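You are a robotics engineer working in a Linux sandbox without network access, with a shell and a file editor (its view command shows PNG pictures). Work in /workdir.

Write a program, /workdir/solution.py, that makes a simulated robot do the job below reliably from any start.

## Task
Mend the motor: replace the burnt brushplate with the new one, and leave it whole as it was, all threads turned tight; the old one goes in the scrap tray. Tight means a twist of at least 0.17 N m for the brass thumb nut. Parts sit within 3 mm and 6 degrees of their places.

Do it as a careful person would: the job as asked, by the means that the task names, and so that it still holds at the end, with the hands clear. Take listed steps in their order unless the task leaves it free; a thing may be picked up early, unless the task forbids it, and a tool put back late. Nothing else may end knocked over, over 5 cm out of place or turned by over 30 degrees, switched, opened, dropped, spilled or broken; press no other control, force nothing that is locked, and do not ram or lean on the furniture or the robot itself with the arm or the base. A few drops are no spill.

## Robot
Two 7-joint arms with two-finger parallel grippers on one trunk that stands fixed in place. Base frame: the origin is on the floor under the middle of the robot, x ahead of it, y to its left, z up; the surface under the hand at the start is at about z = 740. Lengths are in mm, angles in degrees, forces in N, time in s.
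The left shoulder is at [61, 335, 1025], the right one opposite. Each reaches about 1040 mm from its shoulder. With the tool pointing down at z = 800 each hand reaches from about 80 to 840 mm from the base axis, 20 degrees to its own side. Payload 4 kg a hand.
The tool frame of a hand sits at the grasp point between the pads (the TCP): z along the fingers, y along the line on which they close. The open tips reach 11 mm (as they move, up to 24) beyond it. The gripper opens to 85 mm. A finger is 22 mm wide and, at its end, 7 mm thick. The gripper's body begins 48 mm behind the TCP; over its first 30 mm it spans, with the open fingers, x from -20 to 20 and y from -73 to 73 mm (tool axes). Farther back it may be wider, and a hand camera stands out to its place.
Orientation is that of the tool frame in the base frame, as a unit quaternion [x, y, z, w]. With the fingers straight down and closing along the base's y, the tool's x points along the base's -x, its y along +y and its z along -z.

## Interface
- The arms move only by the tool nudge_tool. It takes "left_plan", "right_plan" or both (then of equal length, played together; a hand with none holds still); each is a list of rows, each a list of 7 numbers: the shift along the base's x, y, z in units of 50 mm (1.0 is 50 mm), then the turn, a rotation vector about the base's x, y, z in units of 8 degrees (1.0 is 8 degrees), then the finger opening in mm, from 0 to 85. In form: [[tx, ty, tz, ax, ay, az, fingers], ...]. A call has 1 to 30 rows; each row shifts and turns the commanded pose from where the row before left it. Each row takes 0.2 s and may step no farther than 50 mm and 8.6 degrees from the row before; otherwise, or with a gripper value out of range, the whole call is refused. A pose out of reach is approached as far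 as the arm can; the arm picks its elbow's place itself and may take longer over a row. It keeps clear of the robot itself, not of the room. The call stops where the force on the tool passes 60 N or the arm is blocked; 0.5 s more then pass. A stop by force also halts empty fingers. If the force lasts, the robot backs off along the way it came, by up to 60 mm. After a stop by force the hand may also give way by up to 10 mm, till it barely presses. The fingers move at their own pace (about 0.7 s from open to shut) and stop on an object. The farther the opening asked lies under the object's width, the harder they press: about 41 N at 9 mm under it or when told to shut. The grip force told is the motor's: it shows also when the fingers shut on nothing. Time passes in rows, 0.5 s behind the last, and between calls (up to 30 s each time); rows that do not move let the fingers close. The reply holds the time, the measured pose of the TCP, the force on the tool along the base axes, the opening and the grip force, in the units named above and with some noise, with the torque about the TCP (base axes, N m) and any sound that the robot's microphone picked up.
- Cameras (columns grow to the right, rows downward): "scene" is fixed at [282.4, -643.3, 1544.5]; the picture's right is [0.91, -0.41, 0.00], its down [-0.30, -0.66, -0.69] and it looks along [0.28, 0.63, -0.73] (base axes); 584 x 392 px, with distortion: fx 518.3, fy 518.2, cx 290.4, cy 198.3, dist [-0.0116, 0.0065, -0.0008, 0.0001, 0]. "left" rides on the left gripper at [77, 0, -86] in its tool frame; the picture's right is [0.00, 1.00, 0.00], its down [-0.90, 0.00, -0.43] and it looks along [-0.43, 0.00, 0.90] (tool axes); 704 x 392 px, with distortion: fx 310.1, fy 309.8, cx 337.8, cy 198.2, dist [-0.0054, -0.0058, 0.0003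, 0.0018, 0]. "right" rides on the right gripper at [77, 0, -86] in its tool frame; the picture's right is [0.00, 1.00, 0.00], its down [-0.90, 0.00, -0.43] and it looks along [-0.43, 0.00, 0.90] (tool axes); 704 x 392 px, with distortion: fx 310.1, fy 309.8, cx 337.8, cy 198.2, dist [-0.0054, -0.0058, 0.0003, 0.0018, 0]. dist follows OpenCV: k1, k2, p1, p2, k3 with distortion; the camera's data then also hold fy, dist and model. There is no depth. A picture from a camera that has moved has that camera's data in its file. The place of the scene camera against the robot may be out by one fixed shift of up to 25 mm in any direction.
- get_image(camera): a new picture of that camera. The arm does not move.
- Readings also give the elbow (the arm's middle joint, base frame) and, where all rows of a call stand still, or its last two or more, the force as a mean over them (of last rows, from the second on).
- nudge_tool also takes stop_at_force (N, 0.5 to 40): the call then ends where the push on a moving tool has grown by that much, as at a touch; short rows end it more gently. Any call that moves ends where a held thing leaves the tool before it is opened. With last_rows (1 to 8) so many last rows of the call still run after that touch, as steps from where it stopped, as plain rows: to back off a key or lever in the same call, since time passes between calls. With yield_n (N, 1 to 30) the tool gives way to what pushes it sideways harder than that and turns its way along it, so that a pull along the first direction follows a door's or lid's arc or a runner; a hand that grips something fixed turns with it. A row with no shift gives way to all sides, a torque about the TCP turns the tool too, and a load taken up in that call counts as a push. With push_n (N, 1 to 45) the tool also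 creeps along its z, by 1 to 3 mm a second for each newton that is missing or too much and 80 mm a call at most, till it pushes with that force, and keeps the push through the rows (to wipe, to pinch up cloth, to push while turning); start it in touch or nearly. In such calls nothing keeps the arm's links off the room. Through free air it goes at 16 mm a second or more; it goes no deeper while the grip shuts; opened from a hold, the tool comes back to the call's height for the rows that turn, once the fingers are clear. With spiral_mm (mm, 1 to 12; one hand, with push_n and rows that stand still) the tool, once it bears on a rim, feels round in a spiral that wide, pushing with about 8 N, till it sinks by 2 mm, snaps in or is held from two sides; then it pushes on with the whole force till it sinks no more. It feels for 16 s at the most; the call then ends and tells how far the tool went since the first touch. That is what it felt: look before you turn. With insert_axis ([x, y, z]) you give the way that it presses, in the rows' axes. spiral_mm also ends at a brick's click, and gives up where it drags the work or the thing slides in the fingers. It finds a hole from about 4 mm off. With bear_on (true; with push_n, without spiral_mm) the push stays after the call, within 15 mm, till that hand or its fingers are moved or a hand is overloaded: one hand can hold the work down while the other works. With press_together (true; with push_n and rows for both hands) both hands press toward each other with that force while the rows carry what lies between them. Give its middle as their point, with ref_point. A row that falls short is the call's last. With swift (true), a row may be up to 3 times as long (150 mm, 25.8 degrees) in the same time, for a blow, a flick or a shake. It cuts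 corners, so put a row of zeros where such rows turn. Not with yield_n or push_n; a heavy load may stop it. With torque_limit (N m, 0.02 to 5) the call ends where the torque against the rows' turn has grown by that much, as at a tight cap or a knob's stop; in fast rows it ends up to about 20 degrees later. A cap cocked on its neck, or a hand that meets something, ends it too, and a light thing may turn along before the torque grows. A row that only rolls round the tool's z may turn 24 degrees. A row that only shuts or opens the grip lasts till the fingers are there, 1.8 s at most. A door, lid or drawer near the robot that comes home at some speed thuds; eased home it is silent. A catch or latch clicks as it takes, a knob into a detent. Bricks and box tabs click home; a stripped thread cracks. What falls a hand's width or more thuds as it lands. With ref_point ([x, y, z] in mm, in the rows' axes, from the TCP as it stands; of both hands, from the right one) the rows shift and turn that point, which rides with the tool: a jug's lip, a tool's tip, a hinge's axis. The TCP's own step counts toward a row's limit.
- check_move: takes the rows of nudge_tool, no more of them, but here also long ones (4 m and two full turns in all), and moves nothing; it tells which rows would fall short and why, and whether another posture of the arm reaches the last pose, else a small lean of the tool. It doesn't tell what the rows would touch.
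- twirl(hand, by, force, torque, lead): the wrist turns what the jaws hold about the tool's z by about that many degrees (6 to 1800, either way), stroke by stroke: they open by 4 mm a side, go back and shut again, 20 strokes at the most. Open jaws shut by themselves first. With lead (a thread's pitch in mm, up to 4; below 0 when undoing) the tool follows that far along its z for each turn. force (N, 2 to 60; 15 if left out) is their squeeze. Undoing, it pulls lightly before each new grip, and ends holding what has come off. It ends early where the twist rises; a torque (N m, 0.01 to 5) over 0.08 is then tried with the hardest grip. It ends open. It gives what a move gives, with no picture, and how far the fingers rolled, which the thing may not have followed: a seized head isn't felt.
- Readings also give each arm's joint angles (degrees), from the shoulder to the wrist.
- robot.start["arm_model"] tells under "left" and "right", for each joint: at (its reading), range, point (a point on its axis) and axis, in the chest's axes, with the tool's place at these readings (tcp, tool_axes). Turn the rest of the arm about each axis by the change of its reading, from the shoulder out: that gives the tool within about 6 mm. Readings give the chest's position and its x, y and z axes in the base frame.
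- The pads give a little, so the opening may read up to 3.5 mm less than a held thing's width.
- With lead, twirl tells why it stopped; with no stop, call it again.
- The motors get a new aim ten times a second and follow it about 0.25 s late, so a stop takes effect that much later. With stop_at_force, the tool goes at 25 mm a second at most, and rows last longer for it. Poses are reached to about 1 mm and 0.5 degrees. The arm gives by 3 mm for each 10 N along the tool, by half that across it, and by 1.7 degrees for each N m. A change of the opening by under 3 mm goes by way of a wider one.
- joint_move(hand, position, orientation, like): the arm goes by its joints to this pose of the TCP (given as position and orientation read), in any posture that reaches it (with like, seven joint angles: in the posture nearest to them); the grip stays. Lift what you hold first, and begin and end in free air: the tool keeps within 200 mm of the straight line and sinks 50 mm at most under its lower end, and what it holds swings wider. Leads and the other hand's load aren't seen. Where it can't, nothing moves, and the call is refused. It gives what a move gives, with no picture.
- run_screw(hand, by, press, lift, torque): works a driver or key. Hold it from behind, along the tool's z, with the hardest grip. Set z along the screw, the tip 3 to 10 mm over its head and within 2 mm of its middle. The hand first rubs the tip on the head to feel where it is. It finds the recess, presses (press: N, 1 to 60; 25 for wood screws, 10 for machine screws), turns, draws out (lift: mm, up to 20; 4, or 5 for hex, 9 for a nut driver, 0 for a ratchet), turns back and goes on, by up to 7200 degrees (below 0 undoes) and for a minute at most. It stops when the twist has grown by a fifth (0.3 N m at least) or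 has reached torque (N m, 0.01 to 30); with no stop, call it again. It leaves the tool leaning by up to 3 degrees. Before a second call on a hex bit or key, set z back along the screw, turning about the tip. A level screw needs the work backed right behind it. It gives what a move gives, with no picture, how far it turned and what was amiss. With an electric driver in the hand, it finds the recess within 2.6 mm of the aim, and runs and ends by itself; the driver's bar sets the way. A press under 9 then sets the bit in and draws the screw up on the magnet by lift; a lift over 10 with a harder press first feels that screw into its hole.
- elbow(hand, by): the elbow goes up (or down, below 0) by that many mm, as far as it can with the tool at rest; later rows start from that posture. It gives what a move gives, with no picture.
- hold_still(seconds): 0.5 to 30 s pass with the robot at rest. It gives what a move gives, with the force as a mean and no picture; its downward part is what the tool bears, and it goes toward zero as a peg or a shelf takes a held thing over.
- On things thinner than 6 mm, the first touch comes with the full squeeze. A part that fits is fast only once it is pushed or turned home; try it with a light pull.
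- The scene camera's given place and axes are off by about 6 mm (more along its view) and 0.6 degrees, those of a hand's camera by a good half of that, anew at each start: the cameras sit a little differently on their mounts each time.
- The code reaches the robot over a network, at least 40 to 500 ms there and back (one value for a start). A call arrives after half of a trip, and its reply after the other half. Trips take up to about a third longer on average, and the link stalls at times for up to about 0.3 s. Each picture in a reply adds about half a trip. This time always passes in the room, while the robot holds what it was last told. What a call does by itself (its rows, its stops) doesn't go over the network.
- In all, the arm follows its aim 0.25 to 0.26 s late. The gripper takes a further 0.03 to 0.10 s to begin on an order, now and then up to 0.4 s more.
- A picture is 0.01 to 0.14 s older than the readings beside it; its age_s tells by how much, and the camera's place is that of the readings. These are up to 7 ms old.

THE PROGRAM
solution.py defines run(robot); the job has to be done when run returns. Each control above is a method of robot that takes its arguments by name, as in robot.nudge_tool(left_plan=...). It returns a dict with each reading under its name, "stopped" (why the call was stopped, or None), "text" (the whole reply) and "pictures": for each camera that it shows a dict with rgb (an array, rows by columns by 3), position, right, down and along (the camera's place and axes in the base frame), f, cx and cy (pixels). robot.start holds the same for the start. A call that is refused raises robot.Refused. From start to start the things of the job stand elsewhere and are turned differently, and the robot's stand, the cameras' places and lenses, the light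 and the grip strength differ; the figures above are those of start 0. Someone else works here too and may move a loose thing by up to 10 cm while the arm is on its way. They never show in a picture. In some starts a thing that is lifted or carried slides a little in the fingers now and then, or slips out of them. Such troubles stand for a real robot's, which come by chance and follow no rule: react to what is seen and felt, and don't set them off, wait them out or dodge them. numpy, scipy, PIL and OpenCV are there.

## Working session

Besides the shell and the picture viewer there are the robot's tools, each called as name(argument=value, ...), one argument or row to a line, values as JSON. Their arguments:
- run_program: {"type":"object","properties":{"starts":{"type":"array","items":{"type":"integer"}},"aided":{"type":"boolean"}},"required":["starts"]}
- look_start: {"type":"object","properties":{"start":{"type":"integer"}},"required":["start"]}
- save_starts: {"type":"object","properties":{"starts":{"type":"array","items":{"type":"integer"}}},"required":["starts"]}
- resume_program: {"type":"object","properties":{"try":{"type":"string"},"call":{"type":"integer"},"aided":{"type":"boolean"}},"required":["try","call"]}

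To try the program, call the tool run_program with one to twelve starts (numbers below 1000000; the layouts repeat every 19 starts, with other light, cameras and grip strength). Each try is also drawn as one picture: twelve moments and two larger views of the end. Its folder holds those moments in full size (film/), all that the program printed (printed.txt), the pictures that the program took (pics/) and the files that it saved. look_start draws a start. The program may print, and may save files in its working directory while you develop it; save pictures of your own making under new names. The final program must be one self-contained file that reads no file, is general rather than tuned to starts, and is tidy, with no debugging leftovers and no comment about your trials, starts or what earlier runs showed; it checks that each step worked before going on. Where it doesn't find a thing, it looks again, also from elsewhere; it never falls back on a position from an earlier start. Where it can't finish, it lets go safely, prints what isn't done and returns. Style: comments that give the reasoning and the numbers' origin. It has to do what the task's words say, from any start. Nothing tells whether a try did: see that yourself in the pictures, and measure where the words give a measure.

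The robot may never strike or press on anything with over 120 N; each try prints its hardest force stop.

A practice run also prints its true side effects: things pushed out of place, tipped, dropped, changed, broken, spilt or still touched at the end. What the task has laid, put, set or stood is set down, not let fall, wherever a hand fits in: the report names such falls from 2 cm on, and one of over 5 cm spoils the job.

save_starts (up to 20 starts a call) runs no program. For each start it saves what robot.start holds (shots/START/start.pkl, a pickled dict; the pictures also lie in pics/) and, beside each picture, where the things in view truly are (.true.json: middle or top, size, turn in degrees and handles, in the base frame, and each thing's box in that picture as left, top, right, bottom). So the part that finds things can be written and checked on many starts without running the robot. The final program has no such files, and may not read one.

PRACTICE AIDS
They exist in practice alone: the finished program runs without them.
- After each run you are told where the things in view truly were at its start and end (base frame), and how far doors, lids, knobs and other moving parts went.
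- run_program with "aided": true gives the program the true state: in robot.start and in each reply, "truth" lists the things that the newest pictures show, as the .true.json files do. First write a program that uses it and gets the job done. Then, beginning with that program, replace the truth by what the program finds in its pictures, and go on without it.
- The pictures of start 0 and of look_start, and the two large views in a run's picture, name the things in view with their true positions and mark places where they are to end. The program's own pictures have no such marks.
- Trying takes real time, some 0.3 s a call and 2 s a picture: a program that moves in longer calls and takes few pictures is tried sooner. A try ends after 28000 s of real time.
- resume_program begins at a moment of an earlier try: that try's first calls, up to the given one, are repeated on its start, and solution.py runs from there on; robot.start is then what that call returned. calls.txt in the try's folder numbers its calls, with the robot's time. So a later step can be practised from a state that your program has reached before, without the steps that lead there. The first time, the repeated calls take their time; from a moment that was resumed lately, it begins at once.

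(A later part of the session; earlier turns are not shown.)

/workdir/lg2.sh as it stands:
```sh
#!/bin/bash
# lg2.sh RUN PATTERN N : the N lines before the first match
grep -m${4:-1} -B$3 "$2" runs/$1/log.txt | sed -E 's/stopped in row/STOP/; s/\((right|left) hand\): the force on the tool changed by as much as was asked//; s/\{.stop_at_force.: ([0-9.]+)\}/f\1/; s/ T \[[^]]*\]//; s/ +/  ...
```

```bash
cd /workdir && cat src/parts.py src/exp9.py src/exp8.py
```

```text
# -------------------------------------------------------------------------- parts
# Sizes were measured in the hand camera's pictures and by touch. Each part's own frame is
# as it sits in the motor: the studs on y, the plate's red block on -x.

STUDS = (-38.0, 38.0)
BOSS_TOP, NUT_TOP = 110.6, 123.0        # over the table
PITCH, THREAD = 1.0, 6.0                # a nut has six turns to go


def rectangle(direction, inner, outer, half_width, z):
    out, side = heading(direction), half_width * heading(direction + 90)
    corners = [r * out + s * side + up(z) for r, s in ((inner, -1), (outer, -1), (outer, 1), (inner, 1))]
    return list(zip(corners, corners[1:] + corners[:1]))


def ring_points(radius, z):
    return np.array([radius * heading(a) + up(z) for a in range(0, 360, 15)])


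NUT = Shape([(0, 0, 7.0, 1.2, 15), (0, 0, 12.2, 15, 26)], [(0, 0, 3.18, 26), (0, 0, 3.18, 0)])
COVER = Shape([(0, 0, 50.45, 0, 24.7), (0, 0, 17.7, 24.7, 38.6)],
              [(0, y, 3.5, 24.7) for y in STUDS] + [(0, 0, 47.4, 0)])
DISC = Shape([(0, 0, 31, 0, 1.4), (0, 0, 9.9, 1.4, 10)], [(0, 0, 5.8, 10), (0, 0, 5.6, 0)])
PLATE = Shape([(0, 0, 44.2, 0, 3.0)],
              [(0, y, radius, z) for y, radius in zip((0, *STUDS), (15, 3.4, 3.4)) for z in (0, 3.0)],
              [line for a in (45, 135, 225, 315) for line in rectangle(a, 17.9, 33.7, 5.95, 15.2)]
              + rectangle(180, 31.9, 41.7, 7.75, 12.1))
BODY = Shape([(0, 0, 50, 0, 72)])


class Part:
    """What all loose parts share. The class attributes of each kind are:
    rim (radius and height of its plainest circle), face (points of its main colour), tints,
    width (between the pads), opening (to get round it), hold (TCP over its underside),
    grips (yaws of the hand against its own), seat (its underside over the table, in the
    motor), entry (how far over its seat it meets the studs or the shaft), yaw_slack (0 if
    it is round) and least_support (the share of its edges that a true find shows)."""

    def __init__(self, name, pose, home=None):
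        self.name, self.pose, self.home = name, pose, home
        self.held = None        # its pose in the tool frame while it is held
        self.lost = False       # if so, its pose is only where to begin looking
        self.fell = False       # it slipped out or was knocked, and has not been set down since

    @property
    def clearance(self):
        """How far the open hand draws back from the grip to be 6 mm clear of it."""
        return self.shape.height + tip_reach(self.opening) + 6 - self.hold

    def coloured(self, view, pose):
        colours = view.colours(pose(self.face))
        return len(colours) >= 8 and np.any([has_tint(colours, tint) for tint in self.tints], axis=0).mean() > 0.45

    def guesses(self, view, origin):
        """Poses at this place, with the yaws that the picture suggests."""
        return [Pose(origin, yaw=self.pose.yaw)]

    def settle(self, view, guess, others):
        """Fits a guess that rests on its level. A camera may be off by 10 mm along its view, so
        the height is left free, and then put right along the line of sight."""
        pose, support = view.fit(self.shape, guess, [3, 3, 2, 0, 0, 10 if guess.tilt else self.yaw_slack], others)
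        sunk, ray = guess.origin[2] - pose.origin[2], pose(up(self.rim[1])) - view.eye
        return pose.nudged([*ray * sunk / ray[2], 0, 0, 0]), support - 0.01 * abs(sunk)

    def search(self, view, near, span, others=()):
        """(pose, support) of each such part that rests on the level of `near`, within `span` of it."""
        radius, z = self.rim
        finds = []
        for centre, _ in find_circles([view], near + up(z), span, radius):
            if not self.coloured(view, Pose(centre - up(z))):
                continue
            level = best_fit(self.settle(view, guess, others) for guess in self.guesses(view, centre - up(z)))
            # It may lean on something, but only a clearly better fit tells so.
            pose, support = view.fit(self.shape, level[0], [3, 3, 3, 8, 8, self.yaw_slack], others, (7, 5, 3, 2, 2))
            finds.append((pose, support - 0.1) if pose.tilt > 4 and support - 0.1 > level[1] else level)
        return [found for found in finds if found[1] >= self.least_support]

    def seated(self, view):
        """Its home pose if the picture shows it sitting there, else None."""
        pose, support = view.fit(self.shape, self.home, [2, 2, 3, 0, 0, 0], reaches=(3, 2, 2))
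        shift = pose.origin - self.home.origin
        sits = support > 0.45 and np.hypot(*shift[:2]) < 2.0 and abs(shift[2]) < 2.0
        return self.home if sits and self.coloured(view, self.home) else None

    def is_home(self):
        askew = self.yaw_slack and abs(wrap(self.pose.yaw - self.home.yaw)) > 6
        return np.linalg.norm(self.pose.origin - self.home.origin) < 2.5 and self.pose.tilt < 4 and not askew


class Nut(Part):
    shape, rim, face, tints = NUT, (12.25, 26), ring_points(8, 26), ('brass', 'glare')
    width, opening, hold, grips = 24.5, 38.0, 36.0, range(0, 360, 30)
    seat, entry, yaw_slack, least_support = 97.0, 10.0, 0, 0.5
    head = up(20.5)     # the middle of its knurled head
    # How it can come to rest after a fall, as tilt and height of its origin: on the edges of
    # both shank and head, on the head's side, or upside down.
    fallen = ((70.5, 6.6), (90.0, 12.2), (180.0, 26.0))

    def fit_fallen(self, view, patch, others):
        """The fallen pose for a brass patch. Its edges are dull, so its silhouette counts as much."""
        middle = patch.mean(0)
        around, _, shown = view.plan(middle, 40)
        around, ray = around[shown], view.eye - middle

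        def covered(pose, points):
            return points[NUT.hides(pose.inverse()(points), pose.inverse()(view.eye), margin=0.0)]

        def overlap(pose):
            both = len(covered(pose, patch))
            return both / (len(covered(pose, around)) + len(patch) - both)

        guesses = []
        for tilt, z in self.fallen:
            for yaw in range(0, 360, 12 if tilt < 180 else 360):
                turn = Rotation.from_euler('ZY', [yaw, tilt], degrees=True)
                pose = Pose(at_height(middle + ray * 11 / ray[2] - turn.apply(up(17)), middle[2] + z), turn)
                guesses.append(Pose(pose.origin + middle - np.vstack([covered(pose, around), middle]).mean(0), turn))
        fits = [self.settle(view, guess, others) for guess in sorted(guesses, key=overlap)[-5:]]
        return best_fit((pose, (support + overlap(pose)) / 2) for pose, support in fits)

    def search(self, view, near, span, others=()):
        # Streaks of glare, up to 8 mm wide, cross a lying nut, but a brush holder may be as near
        # to it. In the tray it mirrors the red.
        patches = [patch for tint, bridge in (('brass', 9), ('brass', 3), ('red brass', 9))
                   for patch in view.patches(near, span + 40, tint, 250, cell=1.0, bridge=bridge)]
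        fallen = [self.fit_fallen(view, patch, others) for patch in patches if np.ptp(patch, axis=0).max() < 70]
        return super().search(view, near, span, others) + [found for found in fallen if found[1] > 0.58]

    @property
    def raised(self):
        return self.pose.origin[2] - self.home.origin[2]

    def put_on_stud(self, raised):
        self.pose = Pose(self.home(up(np.clip(raised, 0, THREAD))))

    def on_stud(self):
        aside = flat_distance(self.pose.origin, self.home.origin)
        return aside < 4 and self.raised < THREAD + 2 and self.pose.tilt < 10


class Flat(Part):
    """The parts that are threaded on. One that falls across the motor's edge may come to rest
    leaning or upside down. `any_grips` lists the yaws that hold it at all. `underside` gives
    width, opening and hold for a grip from below, and that grip's distance from the axis."""

    any_grips = range(0, 360, 15)

    def tumbled(self, views, planes, span, others):
        """(pose, merit) of the part either way up, its rim within 30 mm of one of the planes and
        within `span` of that plane's origin. The merit counts the edge points that are found against
        those that are not, so the side that explains more wins; a true find has 0.6 to 2."""
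        radius, z = self.rim

        def merit(pose):
            return np.mean([(view.matches(self.shape, pose, others) - 0.3).sum() for view in views]) / (2 * radius)

        def fitted(pose, yaw_slack):
            pose = fit_edges(views, self.shape, pose, [5, 5, 8, 12, 12, yaw_slack], others, (7, 5, 3, 2, 2))
            return pose, merit(pose)

        rims = [(Pose(centre, plane.turn), score) for plane in planes for height in range(-30, 31, 6)
                for centre, score in find_circles(views, plane(up(height)), span, radius, 3, 2.0, plane.turn)]
        rims = (rim for rim, _ in sorted(rims, key=lambda found: -found[1])
                if any(self.coloured(view, rim * Pose(up(-z))) for view in views))
        rims, finds = list(itertools.islice(rims, 12)), []
        for side in (Pose(up(-z)), Pose(up(0), UPSIDE_DOWN)):
            pose = best_fit(fitted(rim * side, 0) for rim in rims)[0]
            if pose:
                pose = max((pose * Pose(up(0), yaw=yaw) for yaw in range(0, 360, 4)), key=merit)
                # The cover's inner and outer rims can be taken for each other, at another height.
                finds += [fitted(pose.nudged([0, 0, rise, 0, 0, 0]), self.yaw_slack) for rise in (-5, 0, 5)]
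        return best_fit(finds)


class Underside(Part):
    """A flat part that lies on its face, as a thing to be gripped `offset` mm from its axis.
    Its frame is that of the grip, with z up."""

    grips = any_grips = (0, 180)

    def __init__(self, part, turn):
        self.width, self.opening, self.hold, offset = part.underside
        self.shape, self.seat, self.entry = part.shape, part.seat, part.entry
        self.frame = Pose(up(part.shape.height), UPSIDE_DOWN) * Pose(offset * heading(turn + 90), yaw=turn)
        super().__init__(part.name, part.pose * self.frame)
        self.fell = True


class Cover(Flat):
    shape, rim, face, tints = COVER, (50.45, 24.7), ring_points(30, 24.7), ('grey',)
    # Held by the boss, the fingers square to the studs: both holes then stay in view.
    width, opening, hold, grips = 36.0, 54.0, 49.0, (-90, 90)
    seat, entry, yaw_slack, least_support = 72.0, 14.0, 4, 0.45
    underside = 4.5, 26.0, 49.0, 48.5       # by the wall of the cup

    def guesses(self, view, origin):
        """The two holes are the darkest places on their circle."""
        yaws = self.pose.yaw + np.arange(-90, 90, 1.5)
        holes = np.array([[origin + y * heading(a + 90) + up(24.7) for y in STUDS] for a in yaws])
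        pixels = view.project(holes)
        dark = np.where(view.shows(pixels), sample(view.colour, pixels).mean(-1), 0.8).sum(1)
        return [Pose(origin, yaw=yaws[cv2.blur(dark[:, None], (1, 3)).argmin()])]

    def tumbled(self, views, planes, span, others):
        """It looks the same after half a turn, so it is taken to have turned the shorter way."""
        pose, merit = super().tumbled(views, planes, span, others)
        ways = [pose * Pose(up(0), yaw=turn) for turn in (0, 180) if pose]
        return min(ways, key=lambda way: (way.turn * self.pose.turn.inv()).magnitude(), default=None), merit


class Disc(Flat):
    shape, rim, face, tints = DISC, (31.0, 1.4), ring_points(22, 1.4), ('cream',)
    width, opening, hold, grips = 20.0, 36.0, 26.5, (-90, 90)
    seat, entry, yaw_slack, least_support = 90.0, 17.0, 0, 0.5
    underside = 62.0, 78.0, 20.8, 0.0       # across the rim


class Plate(Flat):
    shape, rim, face, tints = PLATE, (44.2, 3.0), ring_points(40.5, 3.0), ('orange',)
    # Held by the outer faces of two opposite brush holders.
    width, opening, hold, grips = 68.0, 80.0, 21.2, (-135, -45, 45, 135)
    seat, entry, yaw_slack, least_support = 75.0, 32.0, 5, 0.45
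    any_grips = grips
    underside = 34.0, 47.6, 29.0, 27.2      # one finger in the middle hole, between two brushes

    def guesses(self, view, origin):
        """The red block is the reddest place on its circle."""
        yaws = np.arange(0, 360, 3.0)
        block = np.array([[origin - 36 * heading(a + b) + up(12) for b in (-9, -3, 3, 9)] for a in yaws])
        red, green, blue = np.moveaxis(sample(view.colour, view.project(block)), -1, 0)
        redness = np.minimum(red / np.maximum(green, 0.02), 2.6) * (blue > 0.7 * green)
        return [Pose(origin, yaw=yaws[redness.sum(1).argmax()] + turn) for turn in (-5, 0, 5)]

    def marked(self, view, pose):
        """Whether the red block shows where this pose has it."""
        return has_tint(view.colours(pose(ring_points(2.5, 12) - [36, 0, 0])), 'pink').sum() > 12

    def seated(self, view):
        return super().seated(view) if self.marked(view, self.home) else None


class BurntPlate(Plate):
    """Black on the black motor, it shows there by little but its red block."""
    tints, least_support = ('black',), 0.25

    def search(self, view, near, span, others=()):
        return [(pose, support) for pose, support in super().search(view, near, span, others)
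                if support > 0.7 or self.marked(view, pose)]

    def seated(self, view):
        ways = (self.home * Pose([0, 0, 0], yaw=turn) for turn in (0, 180))
        return next((way for way in ways if self.coloured(view, way) and self.marked(view, way)), None)


def run(robot):
    """Practice only: lays a nut down at random and counts the goes that it takes to stand it up."""
    job = DEV['job'] = Job(Spy(robot))
    rng = np.random.default_rng(int(abs(robot.start['left_position'][1]) * 10) + 5)
    job.find_motor(); job.measure_motor(); job.find_missing()
    nut, arm = job.nuts[0], job.worker
    job.attempt('off', lambda: job.remove(nut)) or job.attempt('off', job.free_hand, job.find_missing)
    goes = []
    plain = Job.stand_up
    def stand_up(self, a, n):
        p, l = self.righting(n.held.axis)
        goes.append((a.name[0], round(n.pose.tilt), round(float(p)), round(float(l))))
        return plain(self, a, n)
    Job.stand_up = stand_up
    for k in range(11):
        goes.clear(); t = DEV['t']
        ok = any(job.attempt('get', job.free_hand, job.find_missing, lambda: job.fetch(arm, nut)) for _ in range(8))
        print(k, ok, round(DEV['t'] - t), goes)
        if not ok: break
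        if k == 10: job.park(arm, nut); break
        def drop():
            nonlocal spot
            for _ in range(2000):
                kind = rng.choice(['out', 'in', 'in', 'base', 'base', 'plate'])
                turn = 90 * rng.integers(4)
                if kind == 'out': spot = job.tray((70 + rng.uniform(15, 26)) * heading(turn) + rng.uniform(-60, 60) * heading(turn + 90)) - up(4)
                if kind == 'in': spot = job.tray((67 - rng.uniform(15, 26)) * heading(turn) + rng.uniform(-50, 50) * heading(turn + 90))
                if kind == 'base': spot = job.motor([-51 - rng.uniform(14, 24), rng.uniform(-70, 70), 0] if turn < 180 else [rng.uniform(-50, 50), (70 + rng.uniform(14, 24)) * (1 if turn > 200 else -1), 0])
                if kind == 'plate': spot = job.new.pose.origin + (44 + rng.uniform(14, 22)) * heading(rng.uniform(0, 360))
                if not job.reaches(arm, spot, TRAVEL) or flat_distance(spot, job.motor.origin) < 64: continue
                yaw = rng.uniform(*arm.yaw_range(spot)); pitch = rng.choice([-28, 28])
                tcp = spot + up(rng.choice([26, 26, 50])) - attitude(yaw, pitch).apply(nut.held(nut.head))
                if job.cramp(nut, tcp, (yaw, pitch)) < 5 and job.lean_over(arm, tcp, (yaw, pitch)): break
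            print('  drop', kind, np.round(spot))
            arm.feel(tcp, 4.0, step=5.0)
            arm.rest(1, opening=nut.opening)
        spot = job.motor.origin - [120, 0, 0]
        job.attempt('drop', drop)
        nut.pose, nut.lost, nut.fell = Pose(spot), True, True
        nut.held = arm.load = None
    job.attempt('end', job.free_hand); job.attempt('end', job.let_go, lambda: job.stand_back(arm))
    print('calls', DEV['calls'], 'pictures', DEV['n'], 'time', DEV['t'])


def run(robot):
    """Practice only: lays a nut down at random and counts the goes that it takes to stand it up."""
    job = DEV['job'] = Job(Spy(robot))
    rng = np.random.default_rng(int(abs(robot.start['left_position'][1]) * 10) + 5)
    job.find_motor(); job.measure_motor(); job.find_missing()
    nut, arm = job.nuts[0], job.worker
    job.attempt('off', lambda: job.remove(nut)) or job.attempt('off', job.free_hand, job.find_missing)
    goes = []
    plain = Job.stand_up
    def stand_up(self, a, n):
        p, l = self.righting(n.held.axis)
        goes.append((a.name[0], round(n.pose.tilt), round(float(p)), round(float(l))))
        return plain(self, a, n)
    Job.stand_up = stand_up
    for k in range(11):
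        goes.clear(); t = DEV['t']
        ok = any(job.attempt('get', job.free_hand, job.find_missing, lambda: job.fetch(arm, nut)) for _ in range(4))
        print(k, ok, round(DEV['t'] - t), goes)
        if not ok: break
        if k == 10: job.park(arm, nut); break
        while True:
            spot = job.motor.origin + [rng.uniform(-190, 20), rng.uniform(-200, 200), 0]
            if flat_distance(spot, job.motor.origin) > 105 and job.off_tray_middle(spot) > 100 and flat_distance(spot, job.new.pose.origin) > 75 and job.reaches(arm, spot, TRAVEL): 
                yaw = rng.uniform(*arm.yaw_range(spot)); pitch = rng.choice([-28, 28])
                if not job.cramp(nut, spot + up(55), (yaw, pitch)) and job.lean_over(arm, spot + up(55), (yaw, pitch)): break
        def drop():
            arm.go(spot + up(rng.choice([42, 42, 70, 110])), step=20)
            arm.rest(1, opening=nut.opening)
        job.attempt('drop', drop)
        nut.pose, nut.lost, nut.fell = Pose(spot), True, True
        nut.held = arm.load = None
    job.stand_back(arm)
    print('calls', DEV['calls'], 'pictures', DEV['n'], 'time', DEV['t'])
```

```bash
cd /workdir && ls runs | grep 038; cat runs/038_start0/printed.txt | tail -30; ./lg2.sh 038_start0 "no free place" 30
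```

```text
038_start0
038_start1
038_start10
038_start12
038_start14
038_start16
038_start17
038_start2
038_start3
038_start5
038_start8
038_start9
0 True 22 []
  drop in [ 616. -296.  744.]
1 True 123 [('r', 180, -55, 105), ('r', 70, -40, 0)]
  drop in [ 601. -319.  744.]
2 True 122 [('r', 180, -55, 105), ('r', 70, -40, 0)]
  drop in [ 711. -318.  744.]
get: the right nut has slipped out of the fingers
3 True 245 [('r', 90, -55, 20), ('r', 70, -40, 0), ('r', 180, -55, 105), ('r', 70, -41, 0)]
drop: right arm stopped in row 7 (right hand): the held thing left the tool
4 True 79 [('r', 70, 30, 11)]
  drop in [ 628. -352.  744.]
5 True 76 [('r', 70, -41, 0)]
  drop in [ 677. -277.  744.]
get: there is no free place for the right nut
get: there is no free place for the right nut
get: there is no free place for the right nut
get: there is no free place for the right nut
get: there is no free place for the right nut
get: there is no free place for the right nut
get: there is no free place for the right nut
get: there is no free place for the right nut
6 False 137 [('r', 70, -55, 1), ('r', 70, -55, 1), ('r', 70, -55, 1), ('r', 70, -55, 1), ('r', 70, -55, 1), ('r', 70, -55, 1), ('r', 70, -55, 1), ('r', 70, -55, 1)]
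end: there is no free place for the right nut
calls 524 pictures 54 time 1060.2
[455 885.8] > hunt right nut
[456 889.3] nudge r 13 [ 652.9 -276.9 975.8] d [ 0.5 -0.4 0.9] [-0.1 -0. 0.2] F [0.2, 0.7, 0.6] gap 85.0 0.1 J7 [ 55. 42. 89. 152.]
[457 889.3] picture lookouts
[457 889.3] < hunt right nut: err [-0.9 -0.5 -0.2] yaw 0.0 tilt 70.5 | true [673.0, -272.0, 755.0] 153.0 70
[457 889.3] > take right nut
[458 893.2] nudge r 6 [ 665.2 -282.2 825.3] d [-0.4 0.6 -1.2] [-2.1 -0.3 -0.1] F [-0.4, 1.0, 0.2] gap 85.0 0.1 J7 [ 65. 48. 73. 146.]
[458 893.2] > confirm right nut
[459 893.2] picture confirm
[459 893.2] < confirm right nut: err [-0.9 0.2 -0.2] yaw 0.0 tilt 70.5 | true [673.0, -272.0, 755.0] 153.0 70
[459 893.2] > take_aslant right nut
[459 893.2] > lean_over
[460 896.5] nudge r 4 [ 665.5 -282.8 910.8] d [-0. -0. 0.9] [-2.2 0. -0.1] F [0.2, 1.5, 0.3] gap 85.0 0.0 J7 [ 59. 44. 82. 149.]
[461 900.6] nudge r 16 [ 674.2 -269.4 909.9] d [ 0.2 -0.7 -0. ] [-122. 0. -0.2] F [-0.8, 0.4, 0.3] gap 85.0 0.1 J7 [56. 25. 78. 39.]
[463 902.5] nudge r 3 [ 674. -269.4 862.1] d [-0. -0.7 -0.8] [-122.1 15.1 -0.2] F [0.6, 0.1, -0.7] gap 85.0 0.0 J7 [43. 31. 90. 37.]
[463 902.5] < lean_over ('right', (array([ 674. , -268.7, 770.7]), (np.float64(-122.07236106879219), 15)), True)
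[464 903.8] nudge r 2 [ 676. -265. 862.4] d [-0.5 -0.3 -0.4] [-122.1 15. -0.2] F [0.2, -0.5, 0.0] gap 38.1 0.0 J7 [42. 31. 91. 37.]
[465 907.6] nudge r 15 f6.0 [ 676.5 -266.1 787.6] d [-0. -1.4 -0.8] [-122.1 15. -0.2] F [-0.1, -0.5, 0.2] gap 38.1 0.1 J7 [46. 31. 82. 35.]
[466 908.9] nudge r 2 [ 677. -264.9 788.3] d [ 0.5 -0.2 -0.1] [-122.1 15. -0.2] F [-1.2, -0.6, 0.7] gap 38.1 0.1 J7 [46. 31. 82. 35.]
[467 910.2] nudge r 2 [ 676.9 -265. 788.3] d [ 0.3 -0.3 -0.1] [-122.1 15. -0.2] F [0.6, -0.7, 0.1] gap 38.1 0.1 J7 [46. 31. 82. 35.]
[468 912.1] nudge r 5 f6.0 [ 673.8 -270.6 770.2] d [-0.2 -1.9 -0.5] [-122.1 15.1 -0.2] F [0.9, 0.2, -0.2] gap 38.1 0.1 J7 [48. 32. 80. 34.]
[469 913.6] nudge r 1 [ 673.9 -270.1 770.5] d [-0. -0.5 0. ] [-122.1 15. -0.2] F [0.4, 0.2, 0.5] gap 23.8 40.2 J7 [48. 32. 80. 34.]
[470 914.9] nudge r 2 [ 673.9 -270.2 770.5] d [-0. -0.6 0. ] [-122.1 15. -0.2] F [-0.3, -0.4, 1.1] gap 23.8 40.3 J7 [48. 32. 80. 34.]
[470 914.9] > lift right nut
[471 916.0] nudge r 1 f20.0 [ 674.5 -268.9 773.7] d [ 0.6 0.7 -0.2] [-122.1 15. -0.2] F [0.1, -0.4, -0.7] gap 23.8 40.4 J7 [48. 31. 80. 34.]
[472 918.0] nudge r 6 [ 673.5 -269. 911.7] d [-0.6 0.3 1.8] [-122. -0.2 -0. ] F [0.2, 0.0, -0.6] gap 23.8 40.8 J7 [57. 25. 77. 38.]
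[472 918.0] > stand_up right nut
[473 923.4] nudge r 16 [483.4 151.2 999.6] d [-1.5 0.8 -0.3] [-0. -0.1 -0.1] F [0.2, 0.8, -0.3] gap 23.8 40.7 J7 [ 34. 42. 99. 117.]
[474 923.4] picture free_spots
[475 928.2] nudge r 10 [ 486.5 -246.3 998.7] d [ 1.6 3.3 -1.2] [-0.1 -0.1 -0.2] F [0.5, 0.9, -0.1] gap 23.8 40.6 J7 [ 90. 34. 78. 138.]
[476 928.2] picture free_spots
[476 928.2] TROUBLE there is no free place for the right nut
```

```bash
cd /workdir && cat runs/038_start2/printed.txt | tail -20; ./lg2.sh 038_start2 "no free place" 24; cat src/dev.py; cat t55.py; cat vlib.py
```

```text
get: the right nut has slipped out of the fingers
4 True 157 [('l', 180, -55, 105), ('l', 90, -55, 5)]
  drop base [598. 138. 740.]
5 True 91 [('l', 70, -41, 0)]
  drop plate [594. 306. 740.]
6 True 167 [('l', 90, 30, 90), ('l', 90, 30, 30), ('l', 70, -55, 1)]
  drop base [626. 141. 740.]
7 True 81 [('l', 70, -41, 0)]
  drop plate [648. 270. 740.]
get: there is no free place for the right nut
get: there is no free place for the right nut
get: there is no free place for the right nut
get: there is no free place for the right nut
get: there is no free place for the right nut
get: there is no free place for the right nut
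get: there is no free place for the right nut
get: there is no free place for the right nut
8 False 187 [('l', 70, -55, 1), ('l', 70, -55, 1), ('l', 70, -55, 1), ('l', 70, -55, 1), ('l', 70, -55, 1), ('l', 70, -55, 1), ('l', 70, -55, 1), ('l', 70, -55, 1)]
end: there is no free place for the right nut
calls 752 pictures 79 time 1450.7
[685 1289.6] nudge l 10 [656.9 273.9 910.2] d [ 0.2 -0.4 0.3] [-40.2 -0. 0.1] F [1.3, -0.1, 0.3] gap 85.0 0.1 J7 [ 64. -30. 76. -127.]
[686 1291.2] nudge l 4 [656.4 273. 821.6] d [-0.3 -1.3 -0.9] [-40.3 -0. 0.1] F [0.4, -0.3, 0.2] gap 85.0 0.0 J7 [ 70. -32. 65. -124.]
[686 1291.2] > take_aslant right nut
[686 1291.2] > lean_over
[687 1292.8] nudge l 4 [656.4 274.3 911.3] d [-0.3 0.2 1.4] [-40.2 0. 0.3] F [-0.5, -0.1, -0.7] gap 85.0 0.1 J7 [ 64. -29. 76. -127.]
[688 1299.6] nudge l 30 [645.1 268. 910.4] d [ 1.6 -1.2 0.5] [73.2 0. -0.2] F [-0.4, -0.6, 0.0] gap 85.0 0.1 J7 [66. 14. 71. 92.]
[689 1301.7] nudge l 7 [643.2 267.3 910.5] d [ 2.4 -0.9 0.6] [24.1 0.1 -0.2] F [-0.4, -0.7, -0.3] gap 85.0 0.1 J7 [ 66. 23. 72. 135.]
[691 1303.4] nudge l 3 [641.8 265.8 863.4] d [ 1. -2.4 0.5] [24.1 15. -0.2] F [0.1, -0.5, 1.0] gap 85.0 0.1 J7 [ 87. 38. 48. 118.]
[691 1303.4] < lean_over ('left', (array([640.8, 268.2, 767.8]), (np.float64(23.641901869771004), 15)), True)
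[692 1304.6] nudge l 2 [637.4 264.6 862.9] d [ 0.9 -1.8 -0.1] [24.1 15. -0.2] F [0.1, 0.2, -0.2] gap 38.0 0.0 J7 [ 88. 38. 47. 117.]
[693 1308.6] nudge l 16 f6.0 [638.2 265. 786.6] d [ 1.7 -1.4 1.2] [24.1 14.9 -0.1] F [-0.7, -1.3, -0.5] gap 38.0 0.1 J7 [ 91. 44. 38. 111.]
[694 1309.8] nudge l 2 [637.1 266.2 785.9] d [ 0.6 -0.2 0.5] [24.1 15. -0.2] F [0.1, -0.2, -0.7] gap 38.0 0.1 J7 [ 91. 44. 38. 111.]
[695 1310.9] nudge l 2 [637.1 266.2 785.9] d [ 0.6 -0.1 0.5] [24.1 15. -0.2] F [0.2, 0.0, 0.1] gap 38.0 0.0 J7 [ 91. 44. 38. 111.]
[696 1312.7] nudge l 5 f6.0 [642.2 268.3 768.1] d [1.4 0.1 0.3] [24.1 14.9 -0.1] F [-0.7, 0.3, 1.1] gap 38.0 0.0 J7 [ 91. 45. 36. 110.]
[697 1313.9] nudge l 1 [642.1 268.3 768.5] d [0.7 0. 0.6] [24.1 15. -0.2] F [0.1, -0.1, -0.9] gap 24.1 31.6 J7 [ 91. 45. 36. 110.]
[698 1315.0] nudge l 2 [642.1 268.3 768.5] d [0.7 0. 0.6] [24.1 15. -0.2] F [0.7, -0.7, 0.4] gap 24.1 31.5 J7 [ 91. 45. 36. 110.]
[698 1315.0] > lift right nut
[699 1316.2] nudge l 2 f20.0 [641.9 268.2 775.5] d [ 0.5 -0.1 0.2] [24.1 15. -0.2] F [1.0, -0.2, -0.4] gap 24.1 31.9 J7 [ 91. 45. 37. 111.]
[700 1318.2] nudge l 6 [641.6 268.6 909.6] d [-0. 0.4 -0.3] [23.9 0.1 -0.1] F [0.0, 0.6, 0.0] gap 24.1 31.8 J7 [ 66. 27. 73. 133.]
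[700 1318.2] > stand_up right nut
[701 1321.6] nudge l 6 [485.6 249.6 998. ] d [ 0.9 -0.3 -1.9] [ 0.6 0.1 -0.2] F [-0.4, 0.1, -0.2] gap 24.1 31.9 J7 [ 91. 21. 72. 149.]
[702 1321.6] picture free_spots
[703 1326.3] nudge l 10 [ 484.9 -151.7 1000.8] d [ 0.2 -1.6 0.9] [ 0.2 0.1 -0. ] F [-0.3, 0.0, -0.6] gap 24.1 31.8 J7 [ 34. 32. 97. 120.]
[704 1326.3] picture free_spots
[704 1326.3] TROUBLE there is no free place for the right nut


# ======================= practice harness (not part of the final program)
import pickle, sys, functools, traceback
np.set_printoptions(suppress=True, precision=1, linewidth=200)
LOG = open('log.txt', 'w', buffering=1)
DEV = dict(job=None, n=0, calls=0, t=0, truth=None, depth=0, last=None)
def log(*a): print(f"[{DEV['calls']:3} {DEV['t']:6.1f}]", ' ' * DEV['depth'], *a, file=LOG)
KEY = {'nut': 13, 'cover': 19.5, 'disc': 5, 'new': 7.5, 'burnt': 7.5}
def truth_of(part, pose):
    key = [k for k in KEY if k in part.name][0]
    c = [t for t in DEV['truth'] or [] if key in t['name'] and 'centre' in t]
    if not c or pose is None: return f'{part.name}: est {None if pose is None else pose.origin} {pose and round(pose.yaw, 1)} {pose and round(pose.tilt, 1)} truth {[(t["centre"], t["yaw"], t["tilt"]) for t in c]}'
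    mid = pose(up(KEY[key])); t = min(c, key=lambda t: np.linalg.norm(mid - t['centre']))
    return f"{part.name}: err {mid - t['centre']} yaw {0 if key in ('nut',) else wrap(pose.yaw - t['yaw'] - 90):.1f} tilt {pose.tilt:.1f} | true {t['centre']} {t['yaw']} {t['tilt']}"
class Spy:
    def __init__(s, robot): s.r = robot; s.start = robot.start; s.Refused = robot.Refused; s.state = robot.start
    def __getattr__(s, name):
        def call(**k):
            DEV['calls'] += 1
            o = getattr(s.r, name)(**k)
            job = DEV['job']
            if name == 'get_image':
                arm = [a for a in job.arms if a.name == k['camera']]
                DEV['truth'] = o.get('truth'); DEV['n'] += 1
                p = dict(o['pictures'][k['camera']]); p['png'] = cv2.imencode('.png', p.pop('rgb'))[1]
                fr = [f.name for f in traceback.extract_stack() if f.name not in ('look', 'call', 'wrapped', '<lambda>', '<genexpr>')]
                pickle.dump(dict(pictures={k['camera']: p}, truth=o.get('truth'), state={a: b for a, b in arm[0].reply.items() if a not in ('pictures', 'truth', 'arm_model')},
                                 fix=arm[0].mount_fix, shift=np.mean(arm[0].shifts, 0), table=job.table, motor=job.motor and (job.motor.origin, job.motor.yaw),
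                                 tray=job.tray and (job.tray.origin, job.tray.yaw),
                                 parts=[(q.name, q.pose and (q.pose.origin, q.pose.turn.as_quat()), q.held and (q.held.origin, q.held.turn.as_quat())) for q in job.parts]),
                            open(f"p{DEV['calls']:03}_{fr[-1]}.pkl", 'wb'))
                log('picture', fr[-1])
            elif name != 'check_move':
                DEV['t'] = o['time']; h = 'left' if 'left_plan' in k or k.get('hand') == 'left' else 'right'
                arm = job.arms[h == 'right']
                if name == 'joint_move': log(o['text'].replace(chr(10), ' | ')[:600])
                goal = arm.aim + 50 * np.array(k[h + '_plan'])[:, :3].sum(0) if h + '_plan' in k else arm.aim
                e = angles_of(Rotation.from_quat(o[h + '_orientation']))
                extra = [l for l in o['text'].split('\n') if not l.startswith(('left_', 'right_', 'chest', 'time', 'left joints', 'right joints'))]
                log(name[:5], h[0], len(k.get(h + '_plan', [])), {a: b for a, b in k.items() if 'plan' not in a} or '', np.array(o[h + '_position']), 'd', np.array(o[h + '_position']) - goal, e, 'F', o[h + '_wrist_force'], 'T', o[h + '_ft_torque'], 'gap', o[h + '_finger_gap'], o[h + '_grip_force'], 'J7', np.round(o[h + '_joint angles'][3:]), *[x.split('; the comm')[0] for x in extra])
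            return o
        return call
def trace(name, after=None):
    f = getattr(Job, name)
    @functools.wraps(f)
    def wrapped(self, *a, **k):
        part = [x for x in a if isinstance(x, Part)]
        log('>', name, *[x.name for x in part]); DEV['depth'] += 1
        try:
            r = f(self, *a, **k)
        except Exception as t:
            if DEV['last'] is not t: log('TROUBLE', t if isinstance(t, Trouble) else traceback.format_exc())
            DEV['last'] = t
            raise
        finally:
            DEV['depth'] -= 1
        if after: log('<', name, after(self, a, part[0] if part else None, r))
        return r
    setattr(Job, name, wrapped)
for n in 'grip lift take set_down thread undo screw_on run_down tighten free_hand let_go release scrap install remove note_way_round find_missing'.split(): trace(n)
trace('survey', lambda j, a, p, r: f'merit {r[1]:.2f} ' + truth_of(p, r[0]))
for n in ('take_aslant','draw_out','stand_up','rescue','turn_over'):
    if hasattr(Job, n): trace(n)
trace('find_motor', lambda j, a, p, r: (j.motor.origin, j.motor.yaw))
trace('measure_motor', lambda j, a, p, r: (np.round(j.motor.origin, 2).tolist(), round(j.motor.yaw, 2), np.round(j.worker.mount_fix, 2).tolist(), j.worker.name))
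trace('calibrate_on', lambda j, a, p, r: (np.round(a[0].mount_fix, 2).tolist(), truth_of(p, p.pose)))
trace('list_parts', lambda j, a, p, r: (j.new.pose.origin, j.new.lost, j.tray and j.tray.origin))
for n in ('confirm', 'hunt'): trace(n, lambda j, a, p, r: truth_of(p, p.pose))
trace('measure_hold', lambda j, a, p, r: f"held {p.held.origin} {angles_of(p.held.turn)} " + truth_of(p, a[0].carried(p)))
trace('feel_height', lambda j, a, p, r: round(r - a[1][2], 2))
trace('lean_over', lambda j, a, p, r: (a[0].name, a[1:], r))
trace('check_tray', lambda j, a, p, r: (j.tray.origin, [t.get('top') for t in DEV['truth'] or [] if 'tray' in t['name']]))
def audit(job):
    """With the aid: how much farther each nut turns under the hardest twist."""
    def yaw(nut):
        job.worker.look()
        t = min((t for t in DEV['truth'] if 'nut' in t['name']), key=lambda t: flat_distance(t['centre'], nut.home.origin))
        return t['yaw']
    for nut in job.nuts:
        if not nut.is_home(): continue
        job.grip_on_stud(nut, sum(job.stroke_ends(nut)) / 2 + 60)
        a = yaw(nut); job.worker.twirl(90, 1.0); b = yaw(nut)
        job.release(job.worker, nut, nut.home)
        print('AUDIT', nut.name, 'turned on by', wrap(a - b))
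    job.stand_back(job.worker)
def run(robot):
    job = DEV['job'] = Job(Spy(robot)); job.run()
    print('calls', DEV['calls'], 'pictures', DEV['n'], 'time', DEV['t'])
    if robot.start.get('truth') and job.worker:
        try: audit(job)
        except Exception as e: print('audit failed', e)
import pickle,sys,cv2,numpy as np,glob,re
from vlib import *
exec(open('src/job.py').read())
class R: start=pickle.load(open('shots/12/start.pkl','rb'))
J=Job(R)
def job_of(f):
    d=pickle.load(open(f,'rb')); j=J
    j.table=d['table']; j.motor=Pose(d['motor'][0],yaw=d['motor'][1]); j.views=[]; j.list_parts(); j.tray=Pose(d['tray'][0],yaw=d['tray'][1])
    for p,(n,pose,h) in zip(j.parts,d['parts']): p.pose=Pose(pose[0],Rotation.from_quat(pose[1])); p.lost=False
    cam=list(d['pictures'])[0]; j.worker=j.active=j.arms[cam=='right']
    return j,dload(f)
def before(run,pat,k=0):
    L=open(f'runs/{run}/log.txt').read().split('\n')
    i=[n for n,l in enumerate(L) if 'TROUBLE' in l and pat in l][k]
    return int(re.match(r'\[ *(\d+)',L[i]).group(1))
def first_lookout(run,k=0):
    n=before(run,'not found',k)
    fs=[f for f in sorted(glob.glob(f'runs/{run}/p*.pkl')) if int(f.split('/p')[-1][:3])<=n]
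    return fs[-9:]
if __name__=='__main__':
  ims=[]
  for s in (3,5,10,14,0,2):
    fs=first_lookout(f'037_start{s}')
    def key(f):
        v=dload(f); t=[t for t in true(v,'nut') if t['centre'][2]<800]
        return np.linalg.norm(v.eye-t[0]['centre']) if t and v.shows(v.project(np.array([[t[0]['centre']]])))[0,0] else 1e9
    for f in sorted(fs,key=key)[:2]:
        if key(f)>1e8: continue
        j,v=job_of(f); t=[t for t in true(v,'nut') if t['centre'][2]<800][0]; c=np.array(t['centre'])
        px=v.project(c); im=cv2.getRectSubPix(np.ascontiguousarray(v.picture['rgb'][...,::-1]),(80,80),tuple(map(float,px)))
        m=cv2.getRectSubPix((has_tint(v.colour,'brass')*255).astype(np.uint8),(80,80),tuple(map(float,px)))
        im=cv2.resize(np.hstack([im,np.dstack([m]*3)]),None,fx=3,fy=3,interpolation=0); cv2.putText(im,f[9:-13]+f" tilt {t['tilt']}",(4,14),0,.5,(0,255,255),1); ims.append(im)
        col=cv2.getRectSubPix(v.colour,(9,9),tuple(map(float,px))).reshape(-1,3)
        print(f,c,t['tilt'],'r/g',np.percentile(col[:,0]/col[:,1],[10,50,90]),'b/g',np.percentile(col[:,2]/col[:,1],[10,50,90]),'v',np.percentile(col.mean(1),[10,50,90]))
        for z in (740,744):
            ps=[p for p in v.patches(at_height(c,z),80,'brass',50,cell=1.,bridge=9) if flat_distance(p.mean(0),c)<45]
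            print('   ',z,[(len(p),np.ptp(p,axis=0).max(),round(j.nuts[0].fit_fallen(v,p,())[1],2)) for p in ps])
  sheet(ims,3)
import pickle,glob,sys
exec(''.join(open('src/'+f+'.py').read() for f in ('head','arm','vision','parts')))
np.set_printoptions(suppress=True,precision=2,linewidth=160)
def load(f,fix=np.zeros(6),shift=np.zeros(3)):
    o=pickle.load(open(f,'rb')); c,p=list(o['pictures'].items())[0]
    gap=o['state'][c+'_finger_gap'] if 'state' in o else None
    v=View(p,gap,shift,fix); v.truth=o.get('truth'); v.cam=c; v.state=o.get('state'); v.name=f
    return v
def true(v,key):
    return [t for t in v.truth if key in t['name'] and 'centre' in t]
def draw(v,items,sc=3,box=None,mask=True):
    im=cv2.resize(np.ascontiguousarray(v.picture['rgb'][...,::-1]),None,fx=sc,fy=sc,interpolation=cv2.INTER_CUBIC)
    if mask:
        cs,_=cv2.findContours(cv2.resize(v.usable,None,fx=sc,fy=sc,interpolation=0),cv2.RETR_LIST,cv2.CHAIN_APPROX_SIMPLE); cv2.drawContours(im,cs,-1,(255,128,0),1)
    allp=[]
    for sh,po in items:
        pts,px,n=v.outline(sh,po)
        if not len(px): continue
        off,w=v.snap(px,n,2); allp.append(px)
        for q,o,ww in zip(px,off,w):
            cv2.circle(im,tuple(np.round((q+.5)*sc-.5).astype(int)),1,(0,255,0) if abs(o)<1 and ww>.2 else (0,0,255),-1)
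    if box:
        c=(np.vstack(allp).mean(0) if allp else np.array([352,196]))*sc
        im=cv2.getRectSubPix(im,(box,box),tuple(map(float,np.round(c))))
    cv2.putText(im,getattr(v,'name','')[-26:],(4,14),0,.45,(0,255,255),1)
    return im
def sheet(ims,cols,out='v/a.png'):
    ims=list(ims)
    while len(ims)%cols: ims.append(ims[0]*0)
    cv2.imwrite(out,np.vstack([np.hstack(ims[k:k+cols]) for k in range(0,len(ims),cols)]))

def shift_of(files):
    d=[]
    for f in files:
        o=pickle.load(open(f,'rb')); c,p=list(o['pictures'].items())[0]
        d.append(np.array(o['state'][c+'_position'])-tool_by_camera(p).origin)
    return np.mean(d,0)
def circle_fit(items,x,y,r,z,shape,reach=2.5,fixz=False,name='',sel=None):
    """items: (view,pose); fits radius and height of one circle"""
    a=np.linspace(0,2*np.pi,120,endpoint=False); u=np.c_[np.cos(a),np.sin(a),0*a]; t=np.c_[-np.sin(a),np.cos(a),0*a]
    P=lambda r,z:u*r+[x,y,z]
    for it in range(4):
        M=[]
        for v,po in items:
            px=v.project(po(P(r,z))); al=v.project(po(P(r,z)+.1*t))-px; n=al[:,::-1]*[1,-1]/np.hypot(*al.T)[:,None]
            ok=v.shows(px[None])[0]&~shape.hides(P(r,z),po.inverse()(v.eye),-1.0)
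            if ok.sum()<3: continue
            off,w=v.snap(px[ok],n[ok],reach); M.append((v,po,ok,px[ok]+off[:,None]*n[ok],n[ok],w))
        f=lambda q:np.concatenate([((v.project(po(P(q[0],q[1])[ok]))-tg)*n).sum(1)*w for v,po,ok,tg,n,w in M]+[[(q[1]-z)*(1000 if fixz else .1)]])
        o=least_squares(f,[r,z],loss='cauchy',f_scale=.5); r,z=o.x
    w=np.concatenate([m[5] for m in M])
    print(f'{name} r {r:.2f} z {z:.2f} med|res| {np.median(np.abs(o.fun[:-1][w>.3])):.2f} clear {np.mean(w>.3):.2f} n {len(w)}')

def dload(f):
    """dev-harness pickle"""
    o=pickle.load(open(f,'rb')); c,p=list(o['pictures'].items())[0]
    p=dict(p); p['rgb']=cv2.imdecode(p['png'],1)
    v=View(p,o['state'][c+'_finger_gap'],o['shift'],o['fix']); v.truth=o.get('truth'); v.cam=c; v.state=o['state']; v.name=f; v.o=o
    v.motor=o['motor'] and Pose(o['motor'][0],yaw=o['motor'][1]); v.table=o['table']
    return v
```

```bash
cd /workdir && for s in 12 5 14 17 3; do echo == $s; cat runs/038_start$s/printed.txt | tail -16 | cut -c1-200; done
```

```text
== 12
0 True 18 []
  drop in [ 509. -251.  744.]
get: the fingers met something on the way to the right nut
get: there was no room to grip the right nut, so it was drawn aside
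get: there was no room to grip the right nut, so it was drawn aside
get: there was no room to grip the right nut, so it was drawn aside
get: there was no room to grip the right nut, so it was drawn aside
get: there was no room to grip the right nut, so it was drawn aside
get: there was no room to grip the right nut, so it was drawn aside
get: the fingers met something on the way to the right nut
1 False 284 []
calls 214 pictures 24 time 456.9
== 5
  drop base [ 598. -134.  740.]
2 True 69 [('r', 71, -40, 0)]
  drop out [ 586. -395.  740.]
get: the right nut is not seen where it should be
3 True 173 [('r', 90, -55, 65), ('r', 70, -40, 0), ('r', 70, -41, 0)]
  drop in [ 587. -312.  744.]
get: there was no room to grip the right nut, so it was drawn aside
get: there was no room to grip the right nut, so it was drawn aside
get: there was no room to grip the right nut, so it was drawn aside
get: there was no room to grip the right nut, so it was drawn aside
get: there was no room to grip the right nut, so it was drawn aside
get: there was no room to grip the right nut, so it was drawn aside
get: there was no room to grip the right nut, so it was drawn aside
get: there was no room to grip the right nut, so it was drawn aside
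4 False 306 []
calls 442 pictures 45 time 842.6
== 14
1 True 102 [('r', 71, -41, 0), ('r', 70, -41, 0)]
  drop plate [382.  94. 740.]
2 True 100 [('r', 180, -55, 105), ('r', 70, -41, 0)]
  drop out [ 612. -389.  740.]
3 True 68 [('r', 70, -41, 0)]
  drop in [ 567. -252.  744.]
get: the fingers met something on the way to the right nut
get: there was no room to grip the right nut, so it was drawn aside
get: there was no room to grip the right nut, so it was drawn aside
get: the fingers met something on the way to the right nut
get: the fingers met something on the way to the right nut
get: there was no room to grip the right nut, so it was drawn aside
get: there was no room to grip the right nut, so it was drawn aside
get: there was no room to grip the right nut, so it was drawn aside
4 False 245 []
calls 405 pictures 35 time 719.1
== 17
7 True 153 [('r', 70, 30, 11)]
  drop base [628. -92. 740.]
8 True 75 [('r', 70, -40, 0)]
  drop in [ 582. -272.  744.]
9 True 112 [('r', 180, -55, 105), ('r', 70, -40, 0)]
  drop in [ 550. -193.  744.]
get: the fingers met something on the way to the right nut
get: the fingers met something on the way to the right nut
get: there was no room to grip the right nut, so it was drawn aside
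get: there was no room to grip the right nut, so it was drawn aside
get: the fingers met something on the way to the right nut
get: there was no room to grip the right nut, so it was drawn aside
get: the fingers met something on the way to the right nut
get: there was no room to grip the right nut, so it was drawn aside
10 False 215 []
calls 900 pictures 71 time 1520.1
== 3
3 True 145 [('r', 90, -55, 89), ('r', 90, 30, 30), ('r', 71, -40, 1)]
  drop in [ 469. -325.  744.]
4 True 60 [('r', 70, -55, 0)]
  drop in [ 514. -353.  744.]
5 True 62 [('r', 70, -40, 0)]
  drop out [ 439. -379.  740.]
get: right arm does not reach [ 429. -369.  784.]
get: right arm does not reach [ 428. -369.  784.]
get: right arm does not reach [ 429. -369.  784.]
get: there was no room to grip the right nut, so it was drawn aside
get: there was no room to grip the right nut, so it was drawn aside
get: there was no room to grip the right nut, so it was drawn aside
get: there is no room for the hand at the right nut
get: there was no room to grip the right nut, so it was drawn aside
6 False 323 []
calls 586 pictures 42 time 1051.2
```

```bash
cd /workdir && ./lg2.sh 038_start12 "drawn aside" 16 3
```

```text
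[ 94 199.6] nudge r 4 [ 544.7 -270. 844.9] d [ 0.5 -0.7 -1.2] [-0.5 -0.1 0.2] F [0.7, 0.7, 0.4] gap 85.0 0.0 J7 [ 93. 60. 74. 125.]
[ 94 199.6] > confirm right nut
[ 95 199.6] picture confirm
[ 95 199.6] < confirm right nut: err [-0.2 0.2 0.1] yaw 0.0 tilt 180.0 | true [546.0, -270.0, 757.0] 21.0 180
[ 95 199.6] > take_aslant right nut
[ 95 199.6] > draw_out right nut
[ 95 199.6] > lean_over
[ 96 202.1] nudge r 4 [ 544.9 -269.4 909.8] d [ 0.7 -0. -0.3] [-0.5 -0. 0.2] F [0.2, -0.2, 0.4] gap 85.0 0.0 J7 [ 88. 54. 80. 129.]
[ 97 208.7] nudge r 30 [ 544.5 -269.7 909.5] d [-0.9 0. -0.6] [113.1 -0. 0. ] F [-0.4, 0.7, -0.6] gap 85.0 0.1 J7 [ 90. 11. 59. -83.]
[ 98 211.3] nudge r 10 [ 544.7 -269.8 909.4] d [-1.1 0. -0.7] [39.3 0.2 -0.1] F [0.1, 0.0, -0.2] gap 85.0 0.0 J7 [ 90. -1. 58. -146.]
[100 212.6] nudge r 3 [ 543.9 -270. 862.3] d [-1.9 -0.2 -0.8] [39. 0. 0.1] F [-0.8, -0.1, -0.9] gap 85.0 0.0 J7 [ 94. -1. 51. -147.]
[100 212.6] < lean_over ('right', (array([ 545.8, -269.8, 794.4]), (np.float64(-320.35852601874615), 0)), True)
[101 214.1] nudge r 1 [ 544. -270. 862.6] d [-1.7 -0.2 -0.4] [39. -0. 0.] F [-0.3, 0.2, 0.4] gap 0.0 29.9 J7 [ 94. -1. 51. -147.]
[102 217.3] nudge r 13 f3.0 [ 544.6 -269.9 800.7] d [-1.2 -0.1 -1.7] [38.9 0. 0.1] F [0.1, -0.4, 0.2] gap 0.0 29.7 J7 [ 96. -2. 43. -146.]
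[103 220.1] nudge r 20 f3.0 [ 544.4 -269.3 793.9] d [-1.4 0.5 11.5] [39. 0. 0.1] F [0.4, -0.1, 0.6] gap 0.0 29.7 J7 [ 97. -2. 42. -146.] STOP 11 
[104 222.5] nudge r 9 f12.0 [ 531.5 -247.3 793.7] d [-1. 0.7 0.8] [39. -0.1 0. ] F [-1.0, 0.0, 1.7] gap 0.0 29.2 J7 [ 99. -2. 40. -149.]
[104 222.5] TROUBLE there was no room to grip the right nut, so it was drawn aside
--
[112 239.1] nudge r 4 [ 547.9 -271.9 847.8] d [-1.8 -2.6 1.7] [-0.5 -0. 0.3] F [0.0, -0.2, -0.9] gap 85.4 0.1 J7 [ 92. 58. 73. 127.]
[112 239.1] > confirm right nut
[113 239.1] picture confirm
[113 239.1] < confirm right nut: err [-0.3 0.5 0.1] yaw 0.0 tilt 180.0 | true [550.0, -270.0, 757.0] 22.0 180
[113 239.1] > take_aslant right nut
[113 239.1] > draw_out right nut
[113 239.1] > lean_over
[114 241.5] nudge r 4 [ 548.9 -270.3 910.1] d [-0.7 -0.8 -0. ] [-0.5 0.1 0.3] F [-1.5, 0.7, 0.6] gap 85.4 0.0 J7 [ 88. 53. 79. 131.]
[115 248.1] nudge r 30 [ 549.4 -270.5 910.5] d [-0.3 -1. 0.4] [112.4 0.1 -0.2] F [-1.2, 1.4, -0.2] gap 85.4 0.0 J7 [ 88. 10. 60. -83.]
[116 250.7] nudge r 10 [ 549.2 -270.9 910.4] d [-0.5 -1.4 0.3] [38.5 0.1 -0. ] F [1.3, 0.0, -0.7] gap 85.4 0.1 J7 [ 89. -2. 59. -146.]
[118 251.9] nudge r 3 [ 549.6 -271.1 862.7] d [-0.1 -1.6 -0.4] [38.8 -0. 0. ] F [0.3, 0.8, 0.1] gap 85.4 0.0 J7 [ 92. -3. 52. -146.]
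[118 251.9] < lean_over ('right', (array([ 549.7, -269.5, 794.4]), (np.float64(-320.3864572695484), 0)), True)
[119 253.5] nudge r 1 [ 549.6 -271.2 862.9] d [-0.1 -1.5 -0.2] [38.8 -0. 0. ] F [0.7, 1.0, 0.2] gap 0.0 29.1 J7 [ 92. -3. 52. -146.]
[120 256.7] nudge r 13 f3.0 [ 549.3 -269.7 801.9] d [-0.4 -0.2 -0.5] [38.8 -0. 0. ] F [0.0, 0.2, 0.0] gap 0.0 29.2 J7 [ 96. -4. 43. -145.]
[121 259.6] nudge r 20 f3.0 [ 548.8 -270.3 794. ] d [-0.9 -0.8 11.6] [38.8 -0. 0. ] F [0.1, 0.1, 0.6] gap 0.0 27.2 J7 [ 96. -4. 42. -145.] STOP 12 
[122 262.1] nudge r 9 f12.0 [ 538.1 -249.2 793.8] d [ 1.3 -1. 0.8] [38.8 0.1 -0.1] F [-0.2, -1.7, 4.6] gap 0.0 27.0 J7 [ 98. -4. 41. -147.]
[122 262.1] TROUBLE there was no room to grip the right nut, so it was drawn aside
--
[129 278.3] nudge r 6 [ 548.7 -260.8 846.8] d [ 0.9 -0.2 0.7] [-0.5 -0.1 0.2] F [-0.9, 0.0, -0.2] gap 85.4 0.0 J7 [ 92. 56. 71. 127.]
[129 278.3] > confirm right nut
[130 278.3] picture confirm
[130 278.3] < confirm right nut: err [-0.3 0.2 0.1] yaw 0.0 tilt 180.0 | true [548.0, -261.0, 757.0] 22.0 180
[130 278.3] > take_aslant right nut
[130 278.3] > draw_out right nut
[130 278.3] > lean_over
[131 280.8] nudge r 4 [ 547.7 -260.8 910.5] d [-0.1 -0.2 0.4] [-0.5 -0. 0.2] F [0.2, 0.4, -0.9] gap 85.4 0.1 J7 [ 88. 51. 77. 131.]
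[132 287.4] nudge r 30 [ 548.4 -260.2 910.4] d [0.7 0.5 0.3] [113.7 0.1 -0.2] F [-0.8, -0.7, 0.3] gap 85.4 0.1 J7 [ 89. 8. 59. -81.]
[133 290.0] nudge r 10 [ 547.4 -259.6 910.5] d [-0.3 1.2 0.4] [40. 0.1 -0. ] F [0.4, 0.2, 0.4] gap 85.4 0.0 J7 [ 89. -4. 59. -145.]
[135 291.3] nudge r 3 [ 547.8 -259.6 863.2] d [0.1 1.2 0.1] [40.1 -0. 0. ] F [-0.4, 0.4, 0.2] gap 85.4 0.1 J7 [ 93. -4. 52. -144.]
[135 291.3] < lean_over ('right', (array([ 547.7, -260.8, 794.4]), (np.float64(-319.3471620730922), 0)), True)
[136 292.9] nudge r 1 [ 547.7 -259.6 863.3] d [-0. 1.1 0.2] [40.1 -0. 0. ] F [-0.6, -0.5, 0.8] gap 0.1 27.1 J7 [ 93. -4. 52. -144.]
[137 296.1] nudge r 13 f3.0 [ 548.1 -259.5 802.1] d [ 0.4 1.3 -0.3] [40.1 -0. 0. ] F [0.2, 0.3, 0.2] gap 0.1 27.2 J7 [ 96. -6. 43. -143.]
[138 299.0] nudge r 20 f3.0 [ 547.8 -259. 793.9] d [ 0.1 1.8 11.5] [40.1 -0. 0. ] F [0.3, 0.5, 0.4] gap 0.1 27.2 J7 [ 96. -6. 42. -143.] STOP 12 
[139 301.4] nudge r 9 f12.0 [ 535.5 -238.2 794.3] d [ 0.2 -0. 1.4] [40.2 -0. -0.1] F [-0.2, -0.4, 1.3] gap 0.1 27.2 J7 [ 98. -6. 41. -145.]
[139 301.4] TROUBLE there was no room to grip the right nut, so it was drawn aside
```

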